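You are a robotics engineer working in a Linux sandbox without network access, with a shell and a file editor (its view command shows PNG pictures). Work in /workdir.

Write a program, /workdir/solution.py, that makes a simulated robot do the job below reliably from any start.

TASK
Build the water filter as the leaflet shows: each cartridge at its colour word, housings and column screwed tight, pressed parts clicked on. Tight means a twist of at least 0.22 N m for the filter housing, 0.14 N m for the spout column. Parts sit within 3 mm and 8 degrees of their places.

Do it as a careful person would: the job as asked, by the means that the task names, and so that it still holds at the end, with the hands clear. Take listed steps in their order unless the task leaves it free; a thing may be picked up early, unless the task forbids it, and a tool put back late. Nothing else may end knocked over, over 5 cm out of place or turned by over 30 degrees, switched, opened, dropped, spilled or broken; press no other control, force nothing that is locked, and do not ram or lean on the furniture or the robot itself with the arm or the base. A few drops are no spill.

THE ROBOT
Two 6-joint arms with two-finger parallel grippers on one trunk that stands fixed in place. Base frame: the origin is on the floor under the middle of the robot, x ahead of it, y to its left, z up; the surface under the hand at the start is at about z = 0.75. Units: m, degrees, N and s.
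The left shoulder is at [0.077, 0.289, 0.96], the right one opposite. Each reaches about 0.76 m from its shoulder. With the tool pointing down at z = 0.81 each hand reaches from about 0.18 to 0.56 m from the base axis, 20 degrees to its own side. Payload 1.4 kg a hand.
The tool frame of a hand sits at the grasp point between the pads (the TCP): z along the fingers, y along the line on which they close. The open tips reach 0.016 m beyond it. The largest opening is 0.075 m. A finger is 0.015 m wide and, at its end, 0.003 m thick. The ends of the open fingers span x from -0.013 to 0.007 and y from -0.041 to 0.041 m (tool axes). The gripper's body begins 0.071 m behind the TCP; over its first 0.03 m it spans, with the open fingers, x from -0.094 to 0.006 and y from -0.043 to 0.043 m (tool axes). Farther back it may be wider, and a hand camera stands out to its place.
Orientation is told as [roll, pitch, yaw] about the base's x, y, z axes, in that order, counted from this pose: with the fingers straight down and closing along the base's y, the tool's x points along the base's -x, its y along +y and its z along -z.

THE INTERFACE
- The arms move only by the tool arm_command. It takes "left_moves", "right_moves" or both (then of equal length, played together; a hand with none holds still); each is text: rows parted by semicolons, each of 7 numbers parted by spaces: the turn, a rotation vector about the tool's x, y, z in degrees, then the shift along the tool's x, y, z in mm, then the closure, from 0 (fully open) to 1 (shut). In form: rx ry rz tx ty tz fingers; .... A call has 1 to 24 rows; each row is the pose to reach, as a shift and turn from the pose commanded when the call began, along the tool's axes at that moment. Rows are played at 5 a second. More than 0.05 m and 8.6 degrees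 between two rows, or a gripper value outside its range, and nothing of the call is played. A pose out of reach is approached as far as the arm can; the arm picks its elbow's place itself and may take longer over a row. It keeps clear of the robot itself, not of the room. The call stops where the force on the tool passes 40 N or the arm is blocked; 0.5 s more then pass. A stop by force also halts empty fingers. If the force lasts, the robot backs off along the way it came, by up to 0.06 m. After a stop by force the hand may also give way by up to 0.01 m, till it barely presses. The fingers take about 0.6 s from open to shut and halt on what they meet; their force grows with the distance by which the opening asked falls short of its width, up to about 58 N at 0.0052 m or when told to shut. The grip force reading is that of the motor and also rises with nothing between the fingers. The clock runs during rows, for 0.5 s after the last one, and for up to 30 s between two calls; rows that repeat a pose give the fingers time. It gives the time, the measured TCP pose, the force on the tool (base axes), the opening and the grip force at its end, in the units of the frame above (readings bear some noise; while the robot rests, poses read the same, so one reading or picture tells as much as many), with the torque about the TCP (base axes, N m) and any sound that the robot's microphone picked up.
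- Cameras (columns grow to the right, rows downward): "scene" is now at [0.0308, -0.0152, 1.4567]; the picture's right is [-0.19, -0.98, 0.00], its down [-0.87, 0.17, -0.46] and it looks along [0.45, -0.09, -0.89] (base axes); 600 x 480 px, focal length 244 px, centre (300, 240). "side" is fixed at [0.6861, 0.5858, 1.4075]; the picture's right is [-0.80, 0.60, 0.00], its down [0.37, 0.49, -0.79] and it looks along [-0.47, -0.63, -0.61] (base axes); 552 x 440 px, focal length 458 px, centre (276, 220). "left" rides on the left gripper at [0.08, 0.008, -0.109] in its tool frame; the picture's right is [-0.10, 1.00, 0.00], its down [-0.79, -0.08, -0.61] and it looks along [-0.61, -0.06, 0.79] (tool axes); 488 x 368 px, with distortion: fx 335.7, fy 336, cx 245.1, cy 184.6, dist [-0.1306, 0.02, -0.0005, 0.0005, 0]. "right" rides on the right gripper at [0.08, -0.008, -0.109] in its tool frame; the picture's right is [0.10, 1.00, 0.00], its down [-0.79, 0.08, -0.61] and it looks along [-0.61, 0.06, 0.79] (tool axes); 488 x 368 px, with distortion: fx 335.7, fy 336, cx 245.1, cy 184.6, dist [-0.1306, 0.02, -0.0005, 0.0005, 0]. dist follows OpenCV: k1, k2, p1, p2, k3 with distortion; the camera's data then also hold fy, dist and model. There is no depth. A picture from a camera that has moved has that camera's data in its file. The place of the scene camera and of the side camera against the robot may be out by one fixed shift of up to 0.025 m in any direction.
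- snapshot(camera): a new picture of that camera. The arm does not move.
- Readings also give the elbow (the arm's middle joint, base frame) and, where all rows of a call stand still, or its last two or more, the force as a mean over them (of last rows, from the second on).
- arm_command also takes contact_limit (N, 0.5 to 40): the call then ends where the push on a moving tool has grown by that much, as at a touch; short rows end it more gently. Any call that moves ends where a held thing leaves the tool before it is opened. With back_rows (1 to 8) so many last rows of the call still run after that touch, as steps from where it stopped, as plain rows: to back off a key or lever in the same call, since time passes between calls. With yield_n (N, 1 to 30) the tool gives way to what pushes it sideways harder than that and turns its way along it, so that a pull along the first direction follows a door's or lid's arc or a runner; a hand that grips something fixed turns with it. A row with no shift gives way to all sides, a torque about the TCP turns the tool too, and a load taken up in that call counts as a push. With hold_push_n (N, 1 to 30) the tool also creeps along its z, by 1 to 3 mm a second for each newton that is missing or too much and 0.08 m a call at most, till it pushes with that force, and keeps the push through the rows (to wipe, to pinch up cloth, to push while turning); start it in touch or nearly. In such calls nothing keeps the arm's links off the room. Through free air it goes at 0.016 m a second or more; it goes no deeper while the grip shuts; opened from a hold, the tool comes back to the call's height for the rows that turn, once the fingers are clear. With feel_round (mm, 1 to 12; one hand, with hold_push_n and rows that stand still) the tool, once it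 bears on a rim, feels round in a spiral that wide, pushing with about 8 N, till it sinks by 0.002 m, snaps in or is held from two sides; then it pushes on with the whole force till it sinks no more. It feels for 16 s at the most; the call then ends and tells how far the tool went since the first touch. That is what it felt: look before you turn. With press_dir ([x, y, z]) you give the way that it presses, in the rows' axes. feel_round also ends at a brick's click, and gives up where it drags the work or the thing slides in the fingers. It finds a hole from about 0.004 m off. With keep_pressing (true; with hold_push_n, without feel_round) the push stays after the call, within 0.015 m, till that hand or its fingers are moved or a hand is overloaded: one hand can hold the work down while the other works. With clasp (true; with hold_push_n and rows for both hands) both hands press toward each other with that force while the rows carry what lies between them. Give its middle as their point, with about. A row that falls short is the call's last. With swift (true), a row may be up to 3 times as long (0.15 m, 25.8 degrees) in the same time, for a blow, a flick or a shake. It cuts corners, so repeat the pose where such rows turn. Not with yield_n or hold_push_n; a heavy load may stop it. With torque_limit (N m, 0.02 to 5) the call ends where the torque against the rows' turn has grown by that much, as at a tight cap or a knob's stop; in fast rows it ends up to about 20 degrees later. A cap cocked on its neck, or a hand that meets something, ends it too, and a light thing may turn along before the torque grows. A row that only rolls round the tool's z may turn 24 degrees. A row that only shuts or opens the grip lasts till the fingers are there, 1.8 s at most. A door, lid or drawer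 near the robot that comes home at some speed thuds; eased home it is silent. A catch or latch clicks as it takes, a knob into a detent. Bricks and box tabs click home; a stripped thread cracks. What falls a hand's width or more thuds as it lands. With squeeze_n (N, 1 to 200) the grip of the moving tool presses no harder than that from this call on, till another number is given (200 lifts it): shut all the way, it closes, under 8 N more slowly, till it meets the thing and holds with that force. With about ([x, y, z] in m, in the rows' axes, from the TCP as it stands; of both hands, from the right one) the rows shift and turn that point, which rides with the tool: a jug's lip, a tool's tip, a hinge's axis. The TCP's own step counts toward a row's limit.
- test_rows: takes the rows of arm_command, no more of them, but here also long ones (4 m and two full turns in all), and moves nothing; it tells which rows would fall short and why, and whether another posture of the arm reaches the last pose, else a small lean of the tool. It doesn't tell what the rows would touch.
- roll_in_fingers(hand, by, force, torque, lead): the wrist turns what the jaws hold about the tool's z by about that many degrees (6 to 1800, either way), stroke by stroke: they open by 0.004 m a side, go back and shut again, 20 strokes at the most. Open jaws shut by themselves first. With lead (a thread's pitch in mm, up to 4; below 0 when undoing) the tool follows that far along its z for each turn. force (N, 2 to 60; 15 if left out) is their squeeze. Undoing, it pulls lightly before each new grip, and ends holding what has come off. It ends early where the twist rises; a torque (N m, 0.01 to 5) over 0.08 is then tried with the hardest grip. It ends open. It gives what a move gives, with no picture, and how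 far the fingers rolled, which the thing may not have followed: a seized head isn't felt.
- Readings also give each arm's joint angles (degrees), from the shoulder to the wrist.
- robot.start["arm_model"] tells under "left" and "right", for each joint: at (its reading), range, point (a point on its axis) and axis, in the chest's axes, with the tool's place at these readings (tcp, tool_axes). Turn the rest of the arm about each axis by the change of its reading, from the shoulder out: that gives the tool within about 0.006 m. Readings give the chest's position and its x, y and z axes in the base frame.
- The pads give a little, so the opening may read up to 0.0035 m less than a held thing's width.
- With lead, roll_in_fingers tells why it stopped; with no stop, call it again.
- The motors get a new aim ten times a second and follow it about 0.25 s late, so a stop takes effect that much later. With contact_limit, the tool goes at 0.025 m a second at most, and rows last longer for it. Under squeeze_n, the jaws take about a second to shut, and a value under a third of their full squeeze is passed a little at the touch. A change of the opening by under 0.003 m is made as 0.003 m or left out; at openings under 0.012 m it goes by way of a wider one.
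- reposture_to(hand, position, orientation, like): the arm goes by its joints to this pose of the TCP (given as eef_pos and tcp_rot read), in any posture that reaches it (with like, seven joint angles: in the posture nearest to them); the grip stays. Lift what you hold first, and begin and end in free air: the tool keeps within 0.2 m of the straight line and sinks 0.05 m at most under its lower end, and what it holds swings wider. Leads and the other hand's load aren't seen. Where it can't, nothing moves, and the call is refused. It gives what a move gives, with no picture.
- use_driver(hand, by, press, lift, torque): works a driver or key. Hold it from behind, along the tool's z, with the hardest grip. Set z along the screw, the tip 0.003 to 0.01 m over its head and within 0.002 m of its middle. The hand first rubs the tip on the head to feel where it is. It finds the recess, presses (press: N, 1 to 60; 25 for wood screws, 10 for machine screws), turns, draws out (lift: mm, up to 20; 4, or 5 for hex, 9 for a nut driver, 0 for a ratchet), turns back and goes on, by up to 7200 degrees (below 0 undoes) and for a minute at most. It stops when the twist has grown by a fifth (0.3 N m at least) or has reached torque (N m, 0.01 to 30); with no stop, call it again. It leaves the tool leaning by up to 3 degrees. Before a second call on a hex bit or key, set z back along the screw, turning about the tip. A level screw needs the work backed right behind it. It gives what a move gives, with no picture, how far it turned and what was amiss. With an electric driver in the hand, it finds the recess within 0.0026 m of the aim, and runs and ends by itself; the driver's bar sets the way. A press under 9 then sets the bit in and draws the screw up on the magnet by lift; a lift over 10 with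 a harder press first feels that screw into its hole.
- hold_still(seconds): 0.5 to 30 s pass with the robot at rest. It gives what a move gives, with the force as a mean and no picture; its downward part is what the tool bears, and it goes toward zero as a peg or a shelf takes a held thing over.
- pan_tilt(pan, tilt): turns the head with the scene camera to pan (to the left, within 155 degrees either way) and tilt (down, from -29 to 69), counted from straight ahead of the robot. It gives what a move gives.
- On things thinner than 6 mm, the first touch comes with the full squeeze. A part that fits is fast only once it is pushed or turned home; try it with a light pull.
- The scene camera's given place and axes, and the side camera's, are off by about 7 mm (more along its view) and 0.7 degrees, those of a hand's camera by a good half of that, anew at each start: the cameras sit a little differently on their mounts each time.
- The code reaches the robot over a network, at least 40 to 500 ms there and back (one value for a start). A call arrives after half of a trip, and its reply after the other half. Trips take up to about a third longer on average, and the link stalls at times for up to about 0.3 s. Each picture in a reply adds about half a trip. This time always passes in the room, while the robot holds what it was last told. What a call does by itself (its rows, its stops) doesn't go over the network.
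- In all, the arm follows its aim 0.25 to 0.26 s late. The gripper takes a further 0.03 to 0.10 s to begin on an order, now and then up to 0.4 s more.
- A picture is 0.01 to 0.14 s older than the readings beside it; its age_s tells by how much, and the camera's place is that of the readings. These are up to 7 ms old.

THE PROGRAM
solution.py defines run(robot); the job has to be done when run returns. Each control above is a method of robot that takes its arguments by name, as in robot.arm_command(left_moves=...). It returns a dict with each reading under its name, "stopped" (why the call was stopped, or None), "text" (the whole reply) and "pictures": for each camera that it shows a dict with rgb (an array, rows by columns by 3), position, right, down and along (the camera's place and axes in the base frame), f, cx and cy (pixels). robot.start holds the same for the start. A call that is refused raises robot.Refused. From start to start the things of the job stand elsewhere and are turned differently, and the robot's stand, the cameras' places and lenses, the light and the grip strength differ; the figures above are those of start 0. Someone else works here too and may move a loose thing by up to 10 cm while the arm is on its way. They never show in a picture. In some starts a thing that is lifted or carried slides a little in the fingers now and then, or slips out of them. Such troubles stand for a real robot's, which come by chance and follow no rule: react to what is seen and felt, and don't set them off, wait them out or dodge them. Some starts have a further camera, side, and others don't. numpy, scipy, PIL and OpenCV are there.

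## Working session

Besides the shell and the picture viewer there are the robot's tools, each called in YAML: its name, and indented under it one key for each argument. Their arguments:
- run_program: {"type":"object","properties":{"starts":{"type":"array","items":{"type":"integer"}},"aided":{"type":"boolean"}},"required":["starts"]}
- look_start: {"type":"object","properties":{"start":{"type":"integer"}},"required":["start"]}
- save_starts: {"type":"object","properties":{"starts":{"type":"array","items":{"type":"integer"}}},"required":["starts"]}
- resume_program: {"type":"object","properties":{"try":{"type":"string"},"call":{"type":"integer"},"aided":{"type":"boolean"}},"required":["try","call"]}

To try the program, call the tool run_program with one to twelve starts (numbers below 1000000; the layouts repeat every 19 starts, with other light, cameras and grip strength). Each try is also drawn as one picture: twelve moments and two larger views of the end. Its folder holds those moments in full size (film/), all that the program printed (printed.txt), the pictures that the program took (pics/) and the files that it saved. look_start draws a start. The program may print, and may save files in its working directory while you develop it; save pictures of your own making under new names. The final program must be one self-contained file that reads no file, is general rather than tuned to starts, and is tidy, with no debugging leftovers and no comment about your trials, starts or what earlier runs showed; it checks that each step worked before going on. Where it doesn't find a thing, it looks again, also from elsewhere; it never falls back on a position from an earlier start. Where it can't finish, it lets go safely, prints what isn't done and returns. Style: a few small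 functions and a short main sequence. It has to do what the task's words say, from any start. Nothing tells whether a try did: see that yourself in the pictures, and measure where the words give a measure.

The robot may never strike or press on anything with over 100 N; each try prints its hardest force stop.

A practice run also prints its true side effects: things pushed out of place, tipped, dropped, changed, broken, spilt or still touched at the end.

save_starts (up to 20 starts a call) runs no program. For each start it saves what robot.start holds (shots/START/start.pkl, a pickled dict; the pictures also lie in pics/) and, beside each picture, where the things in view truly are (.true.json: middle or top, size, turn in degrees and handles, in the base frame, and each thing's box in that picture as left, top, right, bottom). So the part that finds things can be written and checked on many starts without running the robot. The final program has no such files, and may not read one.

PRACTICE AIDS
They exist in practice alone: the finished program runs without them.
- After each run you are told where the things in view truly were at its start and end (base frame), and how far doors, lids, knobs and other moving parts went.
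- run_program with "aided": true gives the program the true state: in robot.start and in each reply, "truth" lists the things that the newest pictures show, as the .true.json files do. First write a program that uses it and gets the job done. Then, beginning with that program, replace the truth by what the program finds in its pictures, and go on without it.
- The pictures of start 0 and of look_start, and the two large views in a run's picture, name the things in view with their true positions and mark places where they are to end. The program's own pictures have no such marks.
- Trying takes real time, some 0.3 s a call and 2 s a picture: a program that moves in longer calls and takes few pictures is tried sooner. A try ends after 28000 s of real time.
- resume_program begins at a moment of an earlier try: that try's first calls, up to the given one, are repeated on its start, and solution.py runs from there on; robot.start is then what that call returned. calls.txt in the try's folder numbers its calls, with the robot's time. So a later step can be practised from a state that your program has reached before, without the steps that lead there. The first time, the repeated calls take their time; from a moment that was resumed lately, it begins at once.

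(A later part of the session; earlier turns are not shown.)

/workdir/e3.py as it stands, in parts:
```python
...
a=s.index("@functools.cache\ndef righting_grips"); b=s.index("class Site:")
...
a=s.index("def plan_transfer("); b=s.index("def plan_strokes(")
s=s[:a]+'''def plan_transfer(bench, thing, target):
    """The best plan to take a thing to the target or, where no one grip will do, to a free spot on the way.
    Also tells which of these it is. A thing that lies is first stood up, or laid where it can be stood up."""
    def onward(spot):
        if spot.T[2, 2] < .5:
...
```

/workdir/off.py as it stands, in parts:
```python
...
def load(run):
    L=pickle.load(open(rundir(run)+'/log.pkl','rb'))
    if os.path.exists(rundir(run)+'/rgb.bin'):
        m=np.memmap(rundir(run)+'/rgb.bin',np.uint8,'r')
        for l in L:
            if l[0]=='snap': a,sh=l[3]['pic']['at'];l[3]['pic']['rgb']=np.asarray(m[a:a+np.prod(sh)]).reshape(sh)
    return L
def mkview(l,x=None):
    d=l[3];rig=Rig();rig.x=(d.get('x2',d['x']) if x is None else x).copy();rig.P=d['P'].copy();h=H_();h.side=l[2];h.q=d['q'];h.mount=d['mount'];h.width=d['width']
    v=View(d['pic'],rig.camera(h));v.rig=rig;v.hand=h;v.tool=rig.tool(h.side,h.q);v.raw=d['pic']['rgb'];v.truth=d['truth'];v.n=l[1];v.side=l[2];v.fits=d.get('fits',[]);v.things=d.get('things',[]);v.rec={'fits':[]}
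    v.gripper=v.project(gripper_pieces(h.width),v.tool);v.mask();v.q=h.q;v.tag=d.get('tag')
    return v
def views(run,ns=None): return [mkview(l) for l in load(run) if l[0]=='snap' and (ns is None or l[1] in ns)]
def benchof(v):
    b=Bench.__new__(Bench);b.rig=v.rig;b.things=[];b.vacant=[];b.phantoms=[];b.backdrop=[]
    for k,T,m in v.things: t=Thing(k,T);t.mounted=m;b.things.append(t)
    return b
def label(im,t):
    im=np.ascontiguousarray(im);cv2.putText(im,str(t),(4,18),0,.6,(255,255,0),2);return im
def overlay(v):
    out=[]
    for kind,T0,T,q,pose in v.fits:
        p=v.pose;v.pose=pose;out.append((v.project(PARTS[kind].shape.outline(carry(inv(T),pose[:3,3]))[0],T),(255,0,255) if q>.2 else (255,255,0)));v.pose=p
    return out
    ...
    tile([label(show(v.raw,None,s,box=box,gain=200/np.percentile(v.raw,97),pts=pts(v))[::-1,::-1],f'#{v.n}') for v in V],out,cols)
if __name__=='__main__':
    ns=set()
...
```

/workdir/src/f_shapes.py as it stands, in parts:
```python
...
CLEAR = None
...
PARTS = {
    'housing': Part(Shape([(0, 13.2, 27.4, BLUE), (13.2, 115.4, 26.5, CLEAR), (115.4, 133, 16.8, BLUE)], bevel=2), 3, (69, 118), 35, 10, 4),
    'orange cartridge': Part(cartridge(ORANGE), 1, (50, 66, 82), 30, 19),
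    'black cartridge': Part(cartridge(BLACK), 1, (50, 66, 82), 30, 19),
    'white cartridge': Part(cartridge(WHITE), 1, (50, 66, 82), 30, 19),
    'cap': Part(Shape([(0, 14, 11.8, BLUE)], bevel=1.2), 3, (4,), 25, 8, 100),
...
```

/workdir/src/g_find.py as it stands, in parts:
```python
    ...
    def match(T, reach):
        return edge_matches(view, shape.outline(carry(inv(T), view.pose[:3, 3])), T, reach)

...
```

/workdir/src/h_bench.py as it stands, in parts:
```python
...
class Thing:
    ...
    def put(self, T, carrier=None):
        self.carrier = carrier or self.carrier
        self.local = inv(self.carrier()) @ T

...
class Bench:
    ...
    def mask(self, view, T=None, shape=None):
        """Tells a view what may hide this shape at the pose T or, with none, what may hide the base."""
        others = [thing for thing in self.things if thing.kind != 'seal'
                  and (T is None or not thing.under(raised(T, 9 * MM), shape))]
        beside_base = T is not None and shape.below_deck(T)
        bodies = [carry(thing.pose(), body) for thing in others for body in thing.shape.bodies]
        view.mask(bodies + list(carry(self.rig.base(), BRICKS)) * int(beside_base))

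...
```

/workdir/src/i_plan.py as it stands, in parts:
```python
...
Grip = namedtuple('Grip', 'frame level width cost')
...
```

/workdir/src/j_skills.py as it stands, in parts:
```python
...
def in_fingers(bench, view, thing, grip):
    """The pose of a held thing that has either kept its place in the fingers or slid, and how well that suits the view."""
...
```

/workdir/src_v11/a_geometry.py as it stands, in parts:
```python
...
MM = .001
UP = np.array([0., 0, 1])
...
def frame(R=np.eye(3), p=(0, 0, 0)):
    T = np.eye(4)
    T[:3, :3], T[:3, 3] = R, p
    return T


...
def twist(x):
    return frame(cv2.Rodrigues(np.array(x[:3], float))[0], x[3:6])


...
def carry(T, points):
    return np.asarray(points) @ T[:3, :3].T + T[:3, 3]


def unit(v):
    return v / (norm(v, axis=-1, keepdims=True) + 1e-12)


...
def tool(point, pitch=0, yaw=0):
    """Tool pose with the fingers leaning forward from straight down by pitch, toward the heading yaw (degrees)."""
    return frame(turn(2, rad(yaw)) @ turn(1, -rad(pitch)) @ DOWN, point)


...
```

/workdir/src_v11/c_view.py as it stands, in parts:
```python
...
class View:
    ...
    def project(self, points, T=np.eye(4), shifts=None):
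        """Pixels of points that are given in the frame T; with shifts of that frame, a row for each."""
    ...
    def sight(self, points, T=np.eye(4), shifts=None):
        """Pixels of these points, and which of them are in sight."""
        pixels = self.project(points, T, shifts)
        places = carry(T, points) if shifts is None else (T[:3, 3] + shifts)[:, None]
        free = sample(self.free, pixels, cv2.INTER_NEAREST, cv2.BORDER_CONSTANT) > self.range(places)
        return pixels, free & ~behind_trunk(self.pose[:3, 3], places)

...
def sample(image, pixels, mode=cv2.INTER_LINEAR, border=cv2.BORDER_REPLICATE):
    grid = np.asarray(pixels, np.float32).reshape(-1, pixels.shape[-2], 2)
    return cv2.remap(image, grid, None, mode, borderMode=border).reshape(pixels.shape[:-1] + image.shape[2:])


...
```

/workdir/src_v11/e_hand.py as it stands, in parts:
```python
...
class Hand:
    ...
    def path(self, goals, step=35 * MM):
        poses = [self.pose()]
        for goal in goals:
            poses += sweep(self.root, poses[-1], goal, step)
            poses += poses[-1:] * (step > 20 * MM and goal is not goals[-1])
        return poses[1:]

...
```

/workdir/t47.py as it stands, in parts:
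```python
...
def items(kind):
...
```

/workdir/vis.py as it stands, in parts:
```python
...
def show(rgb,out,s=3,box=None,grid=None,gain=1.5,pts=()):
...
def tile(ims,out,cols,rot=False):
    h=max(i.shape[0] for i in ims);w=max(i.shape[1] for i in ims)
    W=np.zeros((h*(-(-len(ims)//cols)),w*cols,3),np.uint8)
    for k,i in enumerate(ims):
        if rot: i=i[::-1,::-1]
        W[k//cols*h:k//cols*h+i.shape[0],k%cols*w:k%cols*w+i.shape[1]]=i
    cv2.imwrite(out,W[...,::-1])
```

View /workdir/v/a.png

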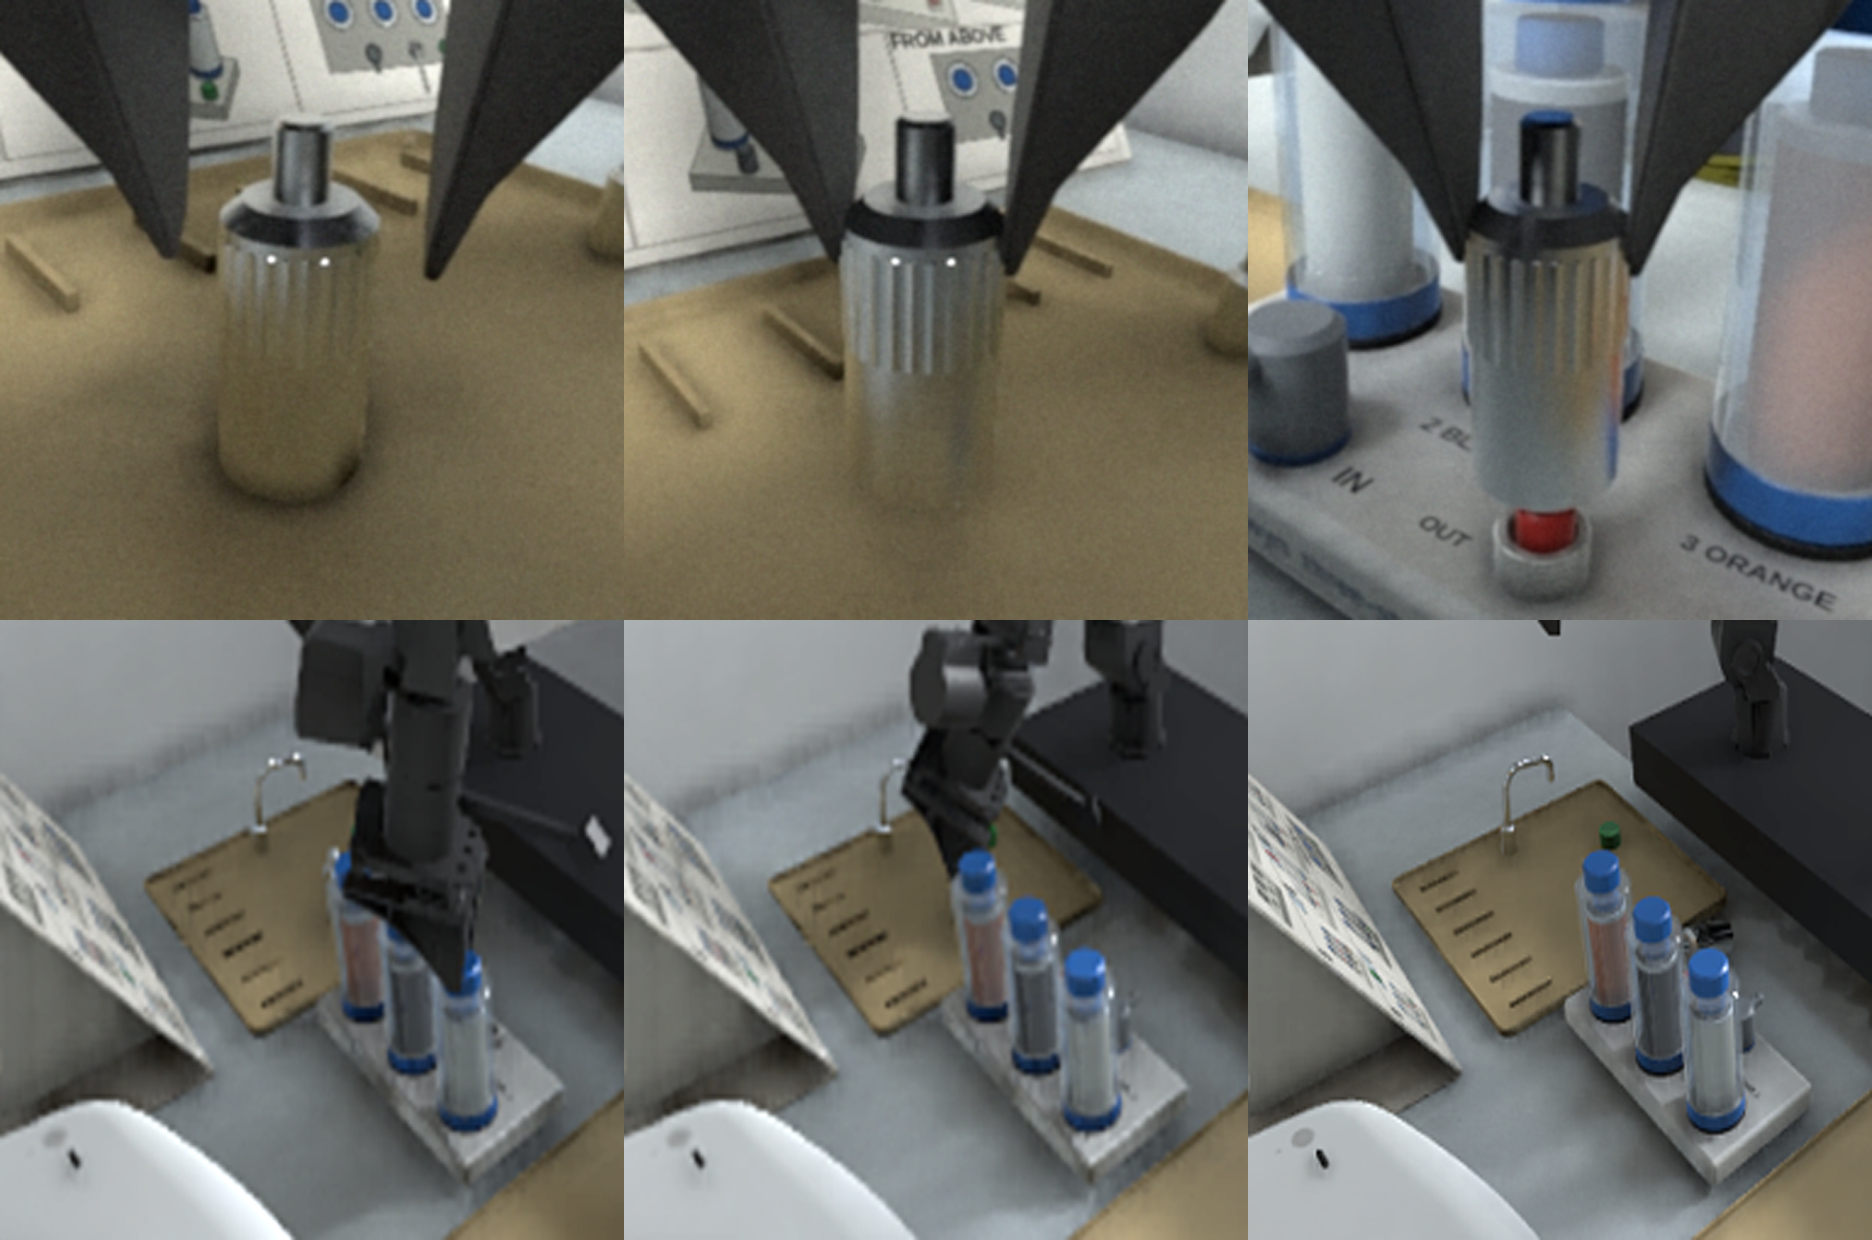

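```bash
cd /workdir && for d in runs/033_* runs/035_* runs/037_*; do echo -n "$(basename $d|cut -c1-3,10-) "; awk '/^MARK/{k=$6} k=="column"&&/  plan/{printf "%s %s %s L%s ", $(NF-6),$(NF-3),$(NF-2),$NF} k=="column"&&/peck/{printf "t%s d%s ", $3,$NF} /offset/{if(k=="column"){gsub(/[\[\]]/," "); printf "(%s,%s)", $2,$3}} k=="column"&&/thread h/{printf "[h%s l%s] ",$3,$5} k=="column"&&/MISHAP/{printf "MISHAP "} END{print ""}' $d/dev.txt; done | cut -c1-600; grep -A60 "step 16" runs/037_start262/dev.txt | cut -c1-130 | grep -v offset | head -50
```

```text
033153 direct p41 y30 L34 (0.,0.)t2 d5.5 [h5.4 l1.1] 
033154 direct p41 y30 L34 (0.,0.)t1 d1.5 (1.7,0.)t2 d6.3 [h4.2 l1.7] 
033157 direct p34 y105 L42 (0.,0.)t2 d6.7 [h4.4 l1.7] 
033158 direct p41 y30 L34 (0.,0.)t2 d3.6 [h5.9 l0.1] 
033159 direct p41 y30 L34 (0.,0.)t3 d3.6 [h4.5 l2.0] 
033162 direct p41 y30 L34 (0.,0.)t1 d6.0 [h4.9 l1.1] 
033163 direct p34 y30 L42 (0.,0.)t3 d3.5 [h8.0 l4.8] 
033165 direct p41 y30 L34 (0.,0.)t1 d2.1 (1.7,0.)t1 d2.0 (0.8,-1.5)t1 d1.9 (0.8,1.5)t3 d2.2 (3.4,0.)t1 d7.1 [h3.5 l2.4] 
033167 direct p41 y45 L34 (0.,0.)t3 d3.9 [h6.4 l11.8] (3.4,0.)t3 d4.1 [h6.6 l0.8] 
033170 direct p41 y30 L34 (0.,0.)t3 d2.1 (1.7,0.)t1 d4.3 [h4.1 l1.8] 
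033171 direct p34 y30 L42 (0.,0.)t3 d1.8 (1.7,0.)t1 d6.2 [h3.7 l0.2] 
033182 direct p34 y30 L42 (0.,0.)t1 d3.4 [h4.6 l1.1] 
035201 
035203 direct p20 y45 L34 (0.,0.)t3 d0.3 (-1.7,0.)t1 d0.2 (-0.8,-1.5)t2 d5.6 [h5.3 l2.0] 
035204 direct p20 y45 L34 (0.,0.)t1 d6.6 [h4.3 l1.7] 
035206 direct p20 y45 L34 (0.,0.)t1 d4.0 [h6.5 l1.9] 
035208 direct p20 y45 L34 (0.,0.)t3 d5.2 [h6.0 l0.7] 
035211 direct p20 y45 L34 (0.,0.)t1 d-0.5 (-1.7,0.)t1 d4.6 [h6.5 l1.1] 
035220 
035222 direct p20 y45 L34 (0.,0.)t3 d1.0 (1.7,0.)t4 d0.9 (-1.7,0.)t1 d1.3 (0.8,-1.5)t5 d6.5 [h4.3 l1.9] 
035223 direct p20 y45 L34 (0.,0.)t4 d4.9 [h6.4 l1.6] 
035225 direct p20 y45 L34 (0.,0.)t5 d6.8 [h4.3 l1.9] 
035239 
035244 direct p20 y45 L34 (0.,0.)t2 d1.3 (1.7,0.)t1 d1.0 (-1.7,0.)t1 d1.1 (0.8,-1.5)t2 d0.8 (0.8,1.5)t1 d1.0 (-0.8,-1.5)t1 d6.2 [h4.9 l1.7] 
037250 direct p41 y45 L34 (0.,0.)t2 d5.9 [h4.1 l2.0] 
037251 direct p41 y30 L34 (0.,0.)t1 d3.2 (1.7,0.)t2 d1.7 (3.4,0.)t1 d1.8 (0.8,-1.5)t1 d1.6 (0.8,1.5)t2 d1.7 (-1.7,0.)t1 d2.0 (-0.8,-1.5)t1 d1.5 (-0.8,1.5)t1 d1.6 (2.5,-1.5)t1 d1.8 (2.5,1.5)t1 d5.2 [h4.8 l0.7] 
037252 direct p34 y105 L42 (0.,0.)t2 d5.5 [h5.3 l1.7] 
037253 direct p41 y30 L34 (0.,0.)t1 d6.0 [h4.9 l0.9] 
037254 direct p41 y30 L34 (0.,0.)t6 d6.3 [h4.5 l1.9] 
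037255 direct p41 y45 L34 (0.,0.)t3 d4.6 [h4.7 l-0.3] 
037256 
037258 direct p34 y30 L42 (0.,0.)t1 d5.7 [h4.6 l1.2] 
037262 direct p41 y30 L34 (0.,0.)t3 d-4.0 (-3.4,0.)t2 d1.9 (-1.7,0.)t5 d-1.6 (-5.1,0.)t3 d-1.4 (-4.2,-1.5)t2 d-0.3 (-4.2,1.5)t1 d-0.9 (-2.5,-1.5)t3 d-0.7 (-2.5,1.5)t2 d-0.6 (-6.8,0.)t7 d-5.7 (-6.,-1.5)t2 d-0.3 (-6.,1.5)t3 d-5.2 (-0.8,-1.5)t2 d0.8 (-0.8,1.5)t2 d0.9 (-3.4,-3.)t3 d-3.8 MISHAP (0.,0.)t4 d5.3 [h4.6 l0.5] 
037263 direct p41 y45 L34 (0.,0.)t2 d2.0 (1.7,0.)t1 d4.6 [h3.7 l2.0] 
037266 direct p34 y30 L42 (0.,0.)t4 d6.1 [h4.9 l0.3] 
037267 direct p41 y30 L34 (0.,0.)t3 d1.3 (1.7,0.)t2 d6.0 [h4.1 l0.9] 
MARK 581 t=1228 step 16 column cpu 143
  plan column [ 360. -299.  754.] 2.4 right direct p41 y0 p41 y30 level 34
    #584 fit column  q 0.58 seen 0.81 [-0.1 -0.   0. ] [-1.4 -0.   1.4] z 755.1
    #587 fit column  q 0.43 seen 1.00 [0.  0.1 0. ] [-0.6 -0.8  0.1] z 753.8
   at grasp [-0.1  0.3  0.1 -1.5  1.  -0.1]
   width 28.8 of 29.6
   lag -1.5
    #590 fit column held q 0.40 seen 0.82 [-0.4 -1.6 -0. ] [ 2.3 -0.4  0.6] z 790.8
    #590 fit column held q 0.41 seen 0.82 [-0.4 -1.9 -0. ] [ 2.2 -0.4  0.7] z 790.9
    #592 fit column held q 0.38 seen 0.81 [ 0.  -0.6 -0. ] [-1.2 -0.6  3.4] z 810.8
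    #592 fit column held q 0.44 seen 1.00 [ 0.2 -1.1  0. ] [ -1.1  -0.3 -24.7] z 782.7
    base True [-0.2 -0.7 -0.3]
     peck tries 3 miss [-0.3 -0.4] depth -4.0
     peck tries 2 miss [0.5 1. ] depth 1.9
     peck tries 5 miss [1.1 0.7] depth -1.6
     peck tries 3 miss [0.3 0.2] depth -1.4
     peck tries 2 miss [-0.9 -0.3] depth -0.3
     peck tries 1 miss [-0.   0.6] depth -0.9
     peck tries 3 miss [-0.3 -0.9] depth -0.7
     peck tries 2 miss [-0.2 -0.3] depth -0.6
     peck tries 7 miss [1.1 0.8] depth -5.7
     peck tries 2 miss [0.9 0.3] depth -0.3
     peck tries 3 miss [-0.4  0.3] depth -5.2
     peck tries 2 miss [-0.8  0.7] depth 0.8
     peck tries 2 miss [-0.7 -0.9] depth 0.9
     peck tries 3 miss [ 0.6 -0. ] depth -3.8
  MISHAP the column did not go in
    #665 fit column held q 0.38 seen 0.81 [ 0.4  2.4 -0. ] [-0.2  0.2 -2.1] z 805.4
    #665 fit column held q 0.46 seen 0.85 [ 0.2  7.4 -0. ] [-2.6 -0.5 -8.9] z 798.6
    base True [ 0.1 -0.6 -1.2]
    #667 fit column held q 0.40 seen 0.85 [ 0.2 -0.1  0. ] [0.1 0.1 0. ] z 798.8
    #667 fit column held q 0.40 seen 1.00 [-0.5  0.6 -0. ] [ -0.4   0.  -20.6] z 778.2
    base True [ 0.  -0.3 -0.1]
     peck tries 4 miss [-0.9 -0.2] depth 5.3
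    thread height 4.6 lift 0.5
  strokes right p27 y57 110 level 42
    base False [ 0.  0. -0.]
    #682 fit column  q 0.51 seen 0.91 [-0.2 -0.1  0. ] [-1.1 -1.2  0.3] z 786.3
    stroke False 0..109 turned 154 False [-0.13, 0.14, 0.06] [ 0.9 -0.8  1.9] snap
    stroke False 0..109 turned 263 False [-0.14, 0.17, 0.03] [ 0.9  0.9 -1.2] snap
    stroke False 0..109 turned 373 False [0.01, 0.05, 0.01] [ 0.7  0.7 -1.2] snap
    stroke False 0..110 turned 482 False [-0.09, 0.12, 0.08] [ 0.8  1.1 -1.2] snap
    stroke False 0..110 turned 592 False [0.0, 0.01, -0.03] [ 0.1 -0.2 -0.3] snap
    stroke False 0..110 turned 702 False [0.05, -0.05, 0.01] [ 1.1  1.9 -0.7] snap
    stroke False 0..109 turned 811 False [0.03, 0.11, 0.04] [ 1.1  1.6 -0.8] snap
    stroke False 0..109 turned 921 False [-0.05, 0.12, 0.0] [ 0.7  0.8 -1.1] snap
```

```bash
cd /workdir && cat > t83.py <<'E'
import off
from off import *
ims=[]
for run,ns in ('037_start262',[587,590,592,665,667]),('037_start251',None):
    for v in views(run,ns):
        F=[f for f in v.fits if f[0]=='column']
        if not F: continue
        tr=[(t['centre'],t['tilt'],t['foot_top_z']) for t in v.truth if 'column' in t['name']]
        print(run,v.n,tr,[(np.round(carry(f[2],UP*.0364)*1000,1),round(np.degrees(np.arccos(f[2][2,2])),1)) for f in F],'tcp',v.tool[:3,3]*1000)
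        v.fits=F[:1];c=v.project(F[0][2][:3,3]+UP*.03).astype(int)
        ims.append(label(show(v.raw,None,2,box=(max(c[0]-90,0),max(c[1]-120,0),max(c[0]-90,0)+180,max(c[1]-120,0)+240),gain=200/np.percentile(v.raw,97),pts=overlay(v))[::-1,::-1],v.n))
tile(ims[:10],'v/a.png',5)
E
python3 t83.py
```

```text
037_start262 587 [] [(array([ 358.6, -299.3,  790.2]), np.float64(0.1))] tcp [ 353.083 -298.359  805.227]
037_start262 590 [] [(array([ 361.3, -297.8,  827.1]), np.float64(1.8)), (array([ 361. , -297.8,  827.3]), np.float64(2.1))] tcp [ 353.715 -297.621  840.395]
037_start262 592 [] [(array([342.9, -87.1, 847.2]), np.float64(0.2)), (array([342.8, -87.1, 819.1]), np.float64(0.3))] tcp [338.412 -89.72  857.364]
037_start262 665 [] [(array([347.1, -83.8, 841.7]), np.float64(2.9)), (array([347.7, -83.5, 834.7]), np.float64(7.8))] tcp [340.716 -85.338 854.133]
037_start262 667 [] [(array([337.7, -88.9, 835.2]), np.float64(2.6)), (array([337.6, -88.4, 814.6]), np.float64(3.6))] tcp [329.027 -90.964 853.924]
037_start251 582 [] [(array([ 439.3, -320.5,  791. ]), np.float64(0.1))] tcp [ 434.379 -319.78   862.616]
037_start251 585 [] [(array([ 440.6, -320.2,  789.6]), np.float64(0.2))] tcp [ 431.906 -320.933  801.994]
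037_start251 588 [] [(array([ 440.5, -320. ,  824.3]), np.float64(0.8)), (array([ 436.8, -320.2,  803.6]), np.float64(4.3))] tcp [ 431.478 -320.03   837.604]
037_start251 591 [] [(array([407.4, -85.3, 845.2]), np.float64(1.1)), (array([406.6, -86.7, 824.7]), np.float64(2.7))] tcp [400.741 -92.133 858.763]
037_start251 631 [] [(array([407.8, -83.7, 821.3]), np.float64(0.3))] tcp [401.916 -91.288 892.049]
037_start251 673 [] [(array([406.8, -82.9, 816.9]), np.float64(0.7))] tcp [402.355 -82.391 887.522]
037_start251 710 [] [(array([406.2, -82.6, 816.3]), np.float64(0.3))] tcp [404.212 -83.981 928.621]
```

View /workdir/v/a.png

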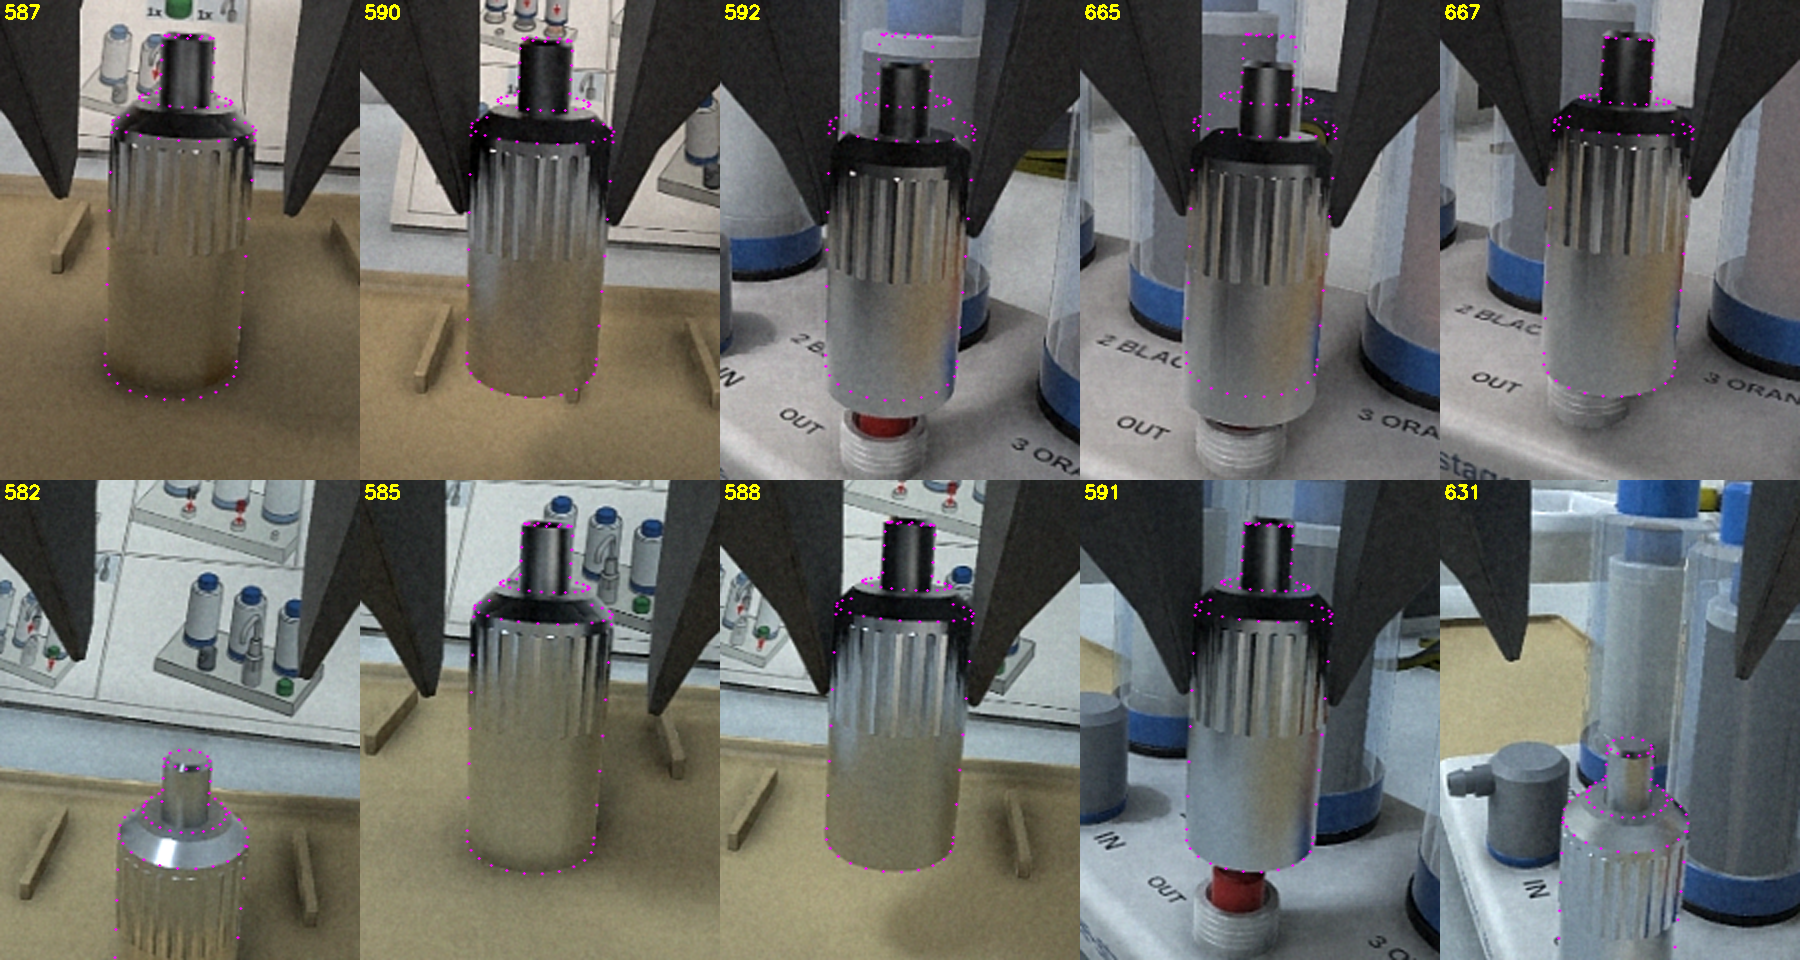

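```bash
cd /workdir && cat > t84.py <<'E'
import off,collections
off.say=off.fitted=lambda *a:None
from off import *
# cache of held views: kind, view, accepted pose, level
def collect():
    out=[]
    for d in sorted(glob.glob('runs/03[357]_*')):
        run=d.split('/')[1];txt=open(d+'/dev.txt').read();L=load(run)
        import re
        lev={};level=None
        for l in txt.split('\n'):
            m=re.search(r'level (\d+)$',l)
            if m and ' plan ' in l: level=int(m[1])
            m=re.match(r'\s+#(\d+) fit .* held',l)
            if m: lev[int(m[1])]=level
        first={}
        for l in L:
            if l[0]=='snap' and l[1] in lev and len(l[3]['fits'])>=2:
                a,b=l[3]['fits'][:2];out.append((run,l[1],a[0],lev[l[1]],a[1],a[2],a[3],b[2],b[3],a[4]))
    pickle.dump(out,open('held.pkl','wb'))
if not os.path.exists('held.pkl'): collect()
H=pickle.load(open('held.pkl','rb'))
def setup(run,n,kind,T0,pose,cache={}):
    if run not in cache: cache.clear();cache[run]=load(run)
    v=mkview([l for l in cache[run] if l[0]=='snap' and l[1]==n][0]);v.pose=pose;b=benchof(v)
    th=min((t for t in b.things if t.kind==kind),key=lambda t:norm(t.pose()[:3,3]-T0[:3,3]));v.hand.load=th;return v,b,th
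def slide(v,T,level,down,ahead,tilt):
    y=v.tool[:3,1];p=carry(T,UP*(level+.008));a=unit(np.cross(y,UP))
    return frame(p=p+UP*down*MM+a*ahead*MM)@twist([*y*rad(tilt),0,0,0])@frame(p=-p)@T
if __name__=='__main__':
    print(collections.Counter(h[2] for h in H))
    rng=np.random.default_rng(0)
    for kind in sys.argv[1].split(','):
        rows=[h for h in H if kind in h[2] and not (h[0]=='037_start262' and h[2]=='column') and abs(h[5][2,3]-h[4][2,3])<.004][::int(sys.argv[2])];R=collections.defaultdict(list)
        for run,n,k,level,T0,Tk,qk,Ts,qs,pose in rows:
            v,b,th=setup(run,n,k,T0,pose);g=Grip(None,level*MM,0,0)
            th.put(Tk);ref,q=in_fingers(b,v,th,g)
            R['same'].append(norm(ref[:3,3]-Tk[:3,3])*1000)
            for down in (3,5,8,12):
                P=slide(v,Tk,level*MM,down,rng.normal()*1,rng.uniform(-1,1)*min(down,7));th.put(P)
                T,q=in_fingers(b,v,th,g._replace(level=(level-down)*MM))
                R[down].append(norm(T[:3,3]-Tk[:3,3])*1000)
        print(kind,len(rows),{k:'%.1f/%d%%'%(np.median(r),100*np.mean(np.array(r)>3.5)) for k,r in R.items()},flush=True)
E
(time python3 t84.py column 1) 2>&1 | tail -5 & (python3 t84.py orange,black,white,housing,spout 6 | tail -5); wait
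```

```text
column 62 {'same': '0.2/0%', 3: '0.4/8%', 5: '2.8/45%', 8: '7.9/74%', 12: '12.5/70%'}

real	1m10.735s
user	1m8.614s
sys	0m0.877s
orange 13 {'same': '0.1/7%', 3: '0.1/30%', 5: '0.6/30%', 8: '0.1/38%', 12: '0.1/23%'}
black 9 {'same': '0.1/11%', 3: '0.1/11%', 5: '0.4/33%', 8: '0.1/11%', 12: '0.1/11%'}
white 10 {'same': '0.0/0%', 3: '0.1/20%', 5: '4.0/50%', 8: '2.6/50%', 12: '0.1/10%'}
housing 34 {'same': '0.1/0%', 3: '0.1/0%', 5: '0.2/2%', 8: '0.1/2%', 12: '0.1/2%'}
spout 11 {'same': '1.7/9%', 3: '2.7/27%', 5: '2.1/27%', 8: '2.8/45%', 12: '2.3/36%'}
```

```bash
cd /workdir && cat > t85.py <<'E'
import off,collections
off.say=off.fitted=lambda *a:None
from off import *
from t84 import H,setup,slide
from scipy.optimize import minimize
def rises(view):
    if 'rises' not in view.maps:
        g=cv2.Sobel(cv2.GaussianBlur(view.grey,(0,0),SIG),-1,0,1)/8
        view.maps['rises']=g/np.sqrt(abs(g)+SOFT)
    return view.maps['rises']
SIG,SOFT=1.,.01
def portrait(view,shape,T):
    eye=carry(inv(T),view.pose[:3,3]);side=unit(np.cross(eye,UP))
    pts=np.array([side*x+UP*z for x in np.arange(-shape.radius,shape.radius,2*MM) for z in np.arange(-.025,shape.height+.02,.7*MM)])
    back=pts-unit(eye-pts)*.03
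    rays=pts[:,None]+unit(eye-pts)[:,None]*np.linspace(-.04,.04,41)[:,None];away,z=np.hypot(rays[...,0],rays[...,1]),rays[...,2]
    hit=np.any([(z>lo-MM)&(z<hi+MM)&(away<r) for lo,hi,r,c in shape.drums if c is not CLEAR],axis=(0,2))
    pix,seen=view.sight(pts,T);k=hit&seen
    return pts[k],sample(rises(view),pix[k][None])[0]
def resemblance(view,P,T,shifts):
    pix,seen=view.sight(P[0],T,shifts);a=sample(rises(view),pix)*seen
    return a@P[1]/(norm(a,axis=1)*norm(P[1]*seen,axis=1)+1e-6)
def graspview(run,n,kind,cache={}):
    if run not in cache: cache.clear();cache[run]=load(run)
    held={h[1] for h in H if h[0]==run}
    l=[l for l in cache[run] if l[0]=='snap' and l[1]<n and l[1] not in held and any(f[0]==kind for f in l[3]['fits'])][-1]
    v=mkview(l);f=max([f for f in v.fits if f[0]==kind],key=lambda f:f[3]);v.pose=f[4];b=benchof(v);b.mask(v,f[2],PARTS[kind].shape);return v,f[2]
if __name__=='__main__':
  for kind in sys.argv[1].split(','):
    rows=[h for h in H if kind in h[2]][::int(sys.argv[2])]
    for run,n,k,level,T0,Tk,qk,Ts,qs,pose in rows:
        v,b,th=setup(run,n,k,T0,pose);b.mask(v,T0,th.shape);gv,GT=graspview(run,n,k);P=portrait(gv,th.shape,GT)
        zs=np.arange(-30,12,.5);S=np.array([v.tool[:3,1]*y+UP*z for z in zs for y in (-1,0,1)])*MM
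        r=resemblance(v,P,Tk,S).reshape(-1,3).max(1);i=r.argmax();far=abs(zs-zs[i])>2.5
        print(run[2:3]+run[-3:],n,gv.n,k[:6],len(P[0]),'best %.1f ncc %.2f second %.2f at %.1f'%(zs[i],r[i],r[far].max(),zs[far][r[far].argmax()]),'| kept dz %.1f q %.2f slid dz %.1f q %.2f'%((Tk-T0)[2,3]*1000,qk,(Ts-T0)[2,3]*1000,qs))
E
python3 t85.py column 1
```

```text
3153 739 735 column 1565 best 0.0 ncc 0.75 second 0.16 at -16.5 | kept dz 0.9 q 0.30 slid dz -20.3 q 0.40
3153 742 735 column 1565 best 0.0 ncc 0.54 second 0.10 at -26.0 | kept dz -0.0 q 0.33 slid dz -22.0 q 0.47
3154 596 592 column 1567 best 0.5 ncc 0.69 second 0.07 at 8.0 | kept dz -0.3 q 0.31 slid dz -0.3 q 0.31
3154 599 592 column 1567 best 1.0 ncc 0.56 second 0.14 at -8.5 | kept dz -0.0 q 0.38 slid dz -20.6 q 0.44
3157 643 640 column 1635 best 0.5 ncc 0.67 second 0.22 at -27.5 | kept dz -1.2 q 0.41 slid dz -1.4 q 0.43
3157 645 640 column 1635 best 0.0 ncc 0.75 second 0.14 at -3.0 | kept dz 0.9 q 0.50 slid dz 1.2 q 0.51
3158 507 504 column 1570 best 0.0 ncc 0.76 second 0.09 at -16.5 | kept dz -0.2 q 0.30 slid dz -21.3 q 0.38
3158 510 504 column 1570 best 0.5 ncc 0.54 second 0.16 at 3.5 | kept dz -0.2 q 0.43 slid dz 0.0 q 0.41
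3159 609 605 column 1557 best 0.5 ncc 0.73 second 0.14 at -16.0 | kept dz -0.6 q 0.35 slid dz -0.6 q 0.36
3159 611 605 column 1557 best 0.5 ncc 0.54 second 0.15 at 3.5 | kept dz -0.1 q 0.37 slid dz -20.9 q 0.43
3162 608 604 column 1564 best -0.5 ncc 0.72 second 0.13 at -16.5 | kept dz 0.6 q 0.38 slid dz 0.6 q 0.38
3162 611 604 column 1564 best -0.5 ncc 0.49 second 0.11 at -12.5 | kept dz 0.2 q 0.44 slid dz -1.0 q 0.45
3163 609 606 column 1624 best 0.0 ncc 0.77 second 0.14 at -18.5 | kept dz -0.9 q 0.41 slid dz 0.0 q 0.42
3163 612 606 column 1624 best 0.0 ncc 0.47 second 0.12 at -19.0 | kept dz 0.0 q 0.35 slid dz -24.1 q 0.35
3165 630 627 column 1567 best 0.5 ncc 0.76 second 0.07 at -27.0 | kept dz -0.4 q 0.38 slid dz -0.5 q 0.38
3165 633 627 column 1567 best 0.5 ncc 0.59 second 0.11 at -25.5 | kept dz -0.2 q 0.35 slid dz -22.1 q 0.36
3167 644 641 column 1573 best 1.0 ncc 0.70 second 0.09 at -15.0 | kept dz -1.5 q 0.35 slid dz -22.8 q 0.44
3167 646 641 column 1573 best 1.0 ncc 0.57 second 0.11 at -28.5 | kept dz 1.0 q 0.38 slid dz -20.3 q 0.45
3170 552 549 column 1559 best 0.5 ncc 0.70 second 0.09 at 3.5 | kept dz -1.2 q 0.35 slid dz -21.8 q 0.38
3170 555 549 column 1559 best 0.5 ncc 0.58 second 0.12 at -12.0 | kept dz -0.2 q 0.38 slid dz -0.3 q 0.37
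3171 597 594 column 1655 best 0.5 ncc 0.71 second 0.15 at -18.5 | kept dz -0.9 q 0.40 slid dz -1.1 q 0.41
3171 600 594 column 1655 best 1.0 ncc 0.47 second 0.09 at -18.0 | kept dz -0.9 q 0.40 slid dz -0.6 q 0.41
3182 603 600 column 1655 best 0.5 ncc 0.54 second 0.15 at -18.0 | kept dz -1.6 q 0.38 slid dz -2.0 q 0.38
3182 606 600 column 1655 best 0.0 ncc 0.29 second 0.15 at -11.0 | kept dz -0.8 q 0.42 slid dz -0.9 q 0.43
5203 87 84 column 1771 best 0.0 ncc 0.60 second 0.16 at 3.0 | kept dz 0.3 q 0.57 slid dz 0.5 q 0.57
5203 89 84 column 1771 best -0.5 ncc 0.43 second 0.19 at -13.5 | kept dz -0.4 q 0.47 slid dz -0.9 q 0.46
5204 88 85 column 1742 best -0.5 ncc 0.64 second 0.18 at 2.5 | kept dz 0.2 q 0.55 slid dz 0.9 q 0.53
5204 90 85 column 1742 best -1.0 ncc 0.45 second 0.16 at -12.0 | kept dz -0.3 q 0.61 slid dz 0.3 q 0.58
5206 88 85 column 1744 best 0.0 ncc 0.65 second 0.14 at -27.5 | kept dz 1.0 q 0.58 slid dz 0.5 q 0.56
5206 90 85 column 1744 best 1.0 ncc 0.51 second 0.14 at -12.0 | kept dz 0.6 q 0.47 slid dz -7.7 q 0.49
5208 87 84 column 1739 best -1.0 ncc 0.76 second 0.16 at -4.0 | kept dz 1.5 q 0.51 slid dz 3.5 q 0.47
5208 89 84 column 1739 best -1.5 ncc 0.56 second 0.19 at -7.5 | kept dz 0.1 q 0.54 slid dz -0.2 q 0.54
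5211 87 84 column 1754 best -0.5 ncc 0.67 second 0.13 at -28.5 | kept dz 1.1 q 0.50 slid dz 1.8 q 0.49
5211 89 84 column 1754 best -0.5 ncc 0.35 second 0.17 at -14.0 | kept dz -0.3 q 0.51 slid dz -0.5 q 0.52
5222 87 84 column 1756 best -0.5 ncc 0.67 second 0.15 at -29.0 | kept dz -0.5 q 0.44 slid dz 0.7 q 0.44
5222 89 84 column 1756 best -0.5 ncc 0.40 second 0.13 at -3.5 | kept dz -0.8 q 0.56 slid dz -0.8 q 0.57
5223 89 86 column 1732 best 0.0 ncc 0.64 second 0.21 at 3.0 | kept dz 0.5 q 0.55 slid dz 0.5 q 0.54
5223 91 86 column 1732 best -0.5 ncc 0.42 second 0.17 at -12.0 | kept dz 0.5 q 0.50 slid dz 0.6 q 0.50
5225 88 85 column 1776 best 0.0 ncc 0.61 second 0.16 at -27.5 | kept dz -1.0 q 0.56 slid dz -1.0 q 0.56
5225 90 85 column 1776 best -1.0 ncc 0.37 second 0.16 at -13.0 | kept dz -1.7 q 0.58 slid dz -2.6 q 0.59
5244 88 85 column 1741 best 0.0 ncc 0.60 second 0.11 at -27.5 | kept dz -0.3 q 0.50 slid dz -0.3 q 0.49
5244 90 85 column 1741 best -1.0 ncc 0.32 second 0.19 at -13.0 | kept dz 0.0 q 0.49 slid dz 0.2 q 0.48
7250 537 534 column 1556 best -0.5 ncc 0.73 second 0.10 at 2.5 | kept dz -0.4 q 0.39 slid dz -0.1 q 0.40
7250 539 534 column 1556 best 0.5 ncc 0.59 second 0.12 at -27.5 | kept dz -1.3 q 0.36 slid dz -21.6 q 0.45
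7251 588 585 column 1558 best 0.5 ncc 0.73 second 0.09 at -16.5 | kept dz -0.3 q 0.35 slid dz -20.9 q 0.42
7251 591 585 column 1558 best 0.5 ncc 0.62 second 0.12 at -26.0 | kept dz -0.3 q 0.35 slid dz -20.8 q 0.37
7252 572 569 column 1626 best 0.5 ncc 0.67 second 0.21 at -27.5 | kept dz -0.4 q 0.46 slid dz -0.5 q 0.46
7252 574 569 column 1626 best 0.0 ncc 0.74 second 0.13 at -22.0 | kept dz 1.5 q 0.54 slid dz 1.9 q 0.55
7253 540 536 column 1549 best 0.0 ncc 0.76 second 0.11 at 3.0 | kept dz 0.3 q 0.37 slid dz 0.4 q 0.37
7253 543 536 column 1549 best 0.0 ncc 0.54 second 0.10 at -11.0 | kept dz 0.1 q 0.34 slid dz -0.0 q 0.34
7254 572 568 column 1574 best 0.0 ncc 0.72 second 0.11 at -16.5 | kept dz 0.5 q 0.40 slid dz 0.6 q 0.40
7254 574 568 column 1574 best 0.5 ncc 0.57 second 0.08 at 3.5 | kept dz -0.8 q 0.39 slid dz -22.7 q 0.39
7255 632 628 column 1566 best -0.5 ncc 0.73 second 0.14 at -17.0 | kept dz 0.0 q 0.49 slid dz 0.1 q 0.50
7255 634 628 column 1566 best 0.5 ncc 0.50 second 0.13 at -11.0 | kept dz -0.5 q 0.43 slid dz -0.6 q 0.44
7258 622 618 column 1633 best 1.0 ncc 0.69 second 0.14 at -17.0 | kept dz 0.6 q 0.48 slid dz 0.7 q 0.48
7258 625 618 column 1633 best 1.0 ncc 0.35 second 0.16 at -8.5 | kept dz 0.7 q 0.32 slid dz 1.2 q 0.31
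7262 590 587 column 1570 best -0.5 ncc 0.68 second 0.10 at -17.0 | kept dz 0.6 q 0.40 slid dz 0.7 q 0.41
7262 592 587 column 1570 best -6.0 ncc 0.45 second 0.11 at -3.0 | kept dz 3.4 q 0.38 slid dz -24.7 q 0.44
7262 665 587 column 1570 best -6.0 ncc 0.54 second 0.10 at -23.0 | kept dz -2.1 q 0.38 slid dz -8.9 q 0.46
7262 667 587 column 1570 best 0.5 ncc 0.49 second 0.11 at 3.5 | kept dz 0.0 q 0.40 slid dz -20.6 q 0.40
7263 527 524 column 1563 best -0.5 ncc 0.76 second 0.15 at -17.0 | kept dz 0.0 q 0.39 slid dz -0.0 q 0.39
7263 529 524 column 1563 best 0.5 ncc 0.66 second 0.10 at 3.5 | kept dz -1.3 q 0.31 slid dz -21.9 q 0.41
7266 603 600 column 1635 best 0.5 ncc 0.73 second 0.13 at -18.5 | kept dz -0.6 q 0.36 slid dz -0.3 q 0.38
7266 606 600 column 1635 best 0.5 ncc 0.44 second 0.13 at -9.0 | kept dz -0.1 q 0.34 slid dz -22.3 q 0.38
7267 574 570 column 1559 best 0.0 ncc 0.71 second 0.13 at -16.5 | kept dz -0.1 q 0.38 slid dz -0.0 q 0.39
7267 577 570 column 1559 best 0.5 ncc 0.53 second 0.11 at -25.5 | kept dz -0.1 q 0.38 slid dz -19.8 q 0.39
```

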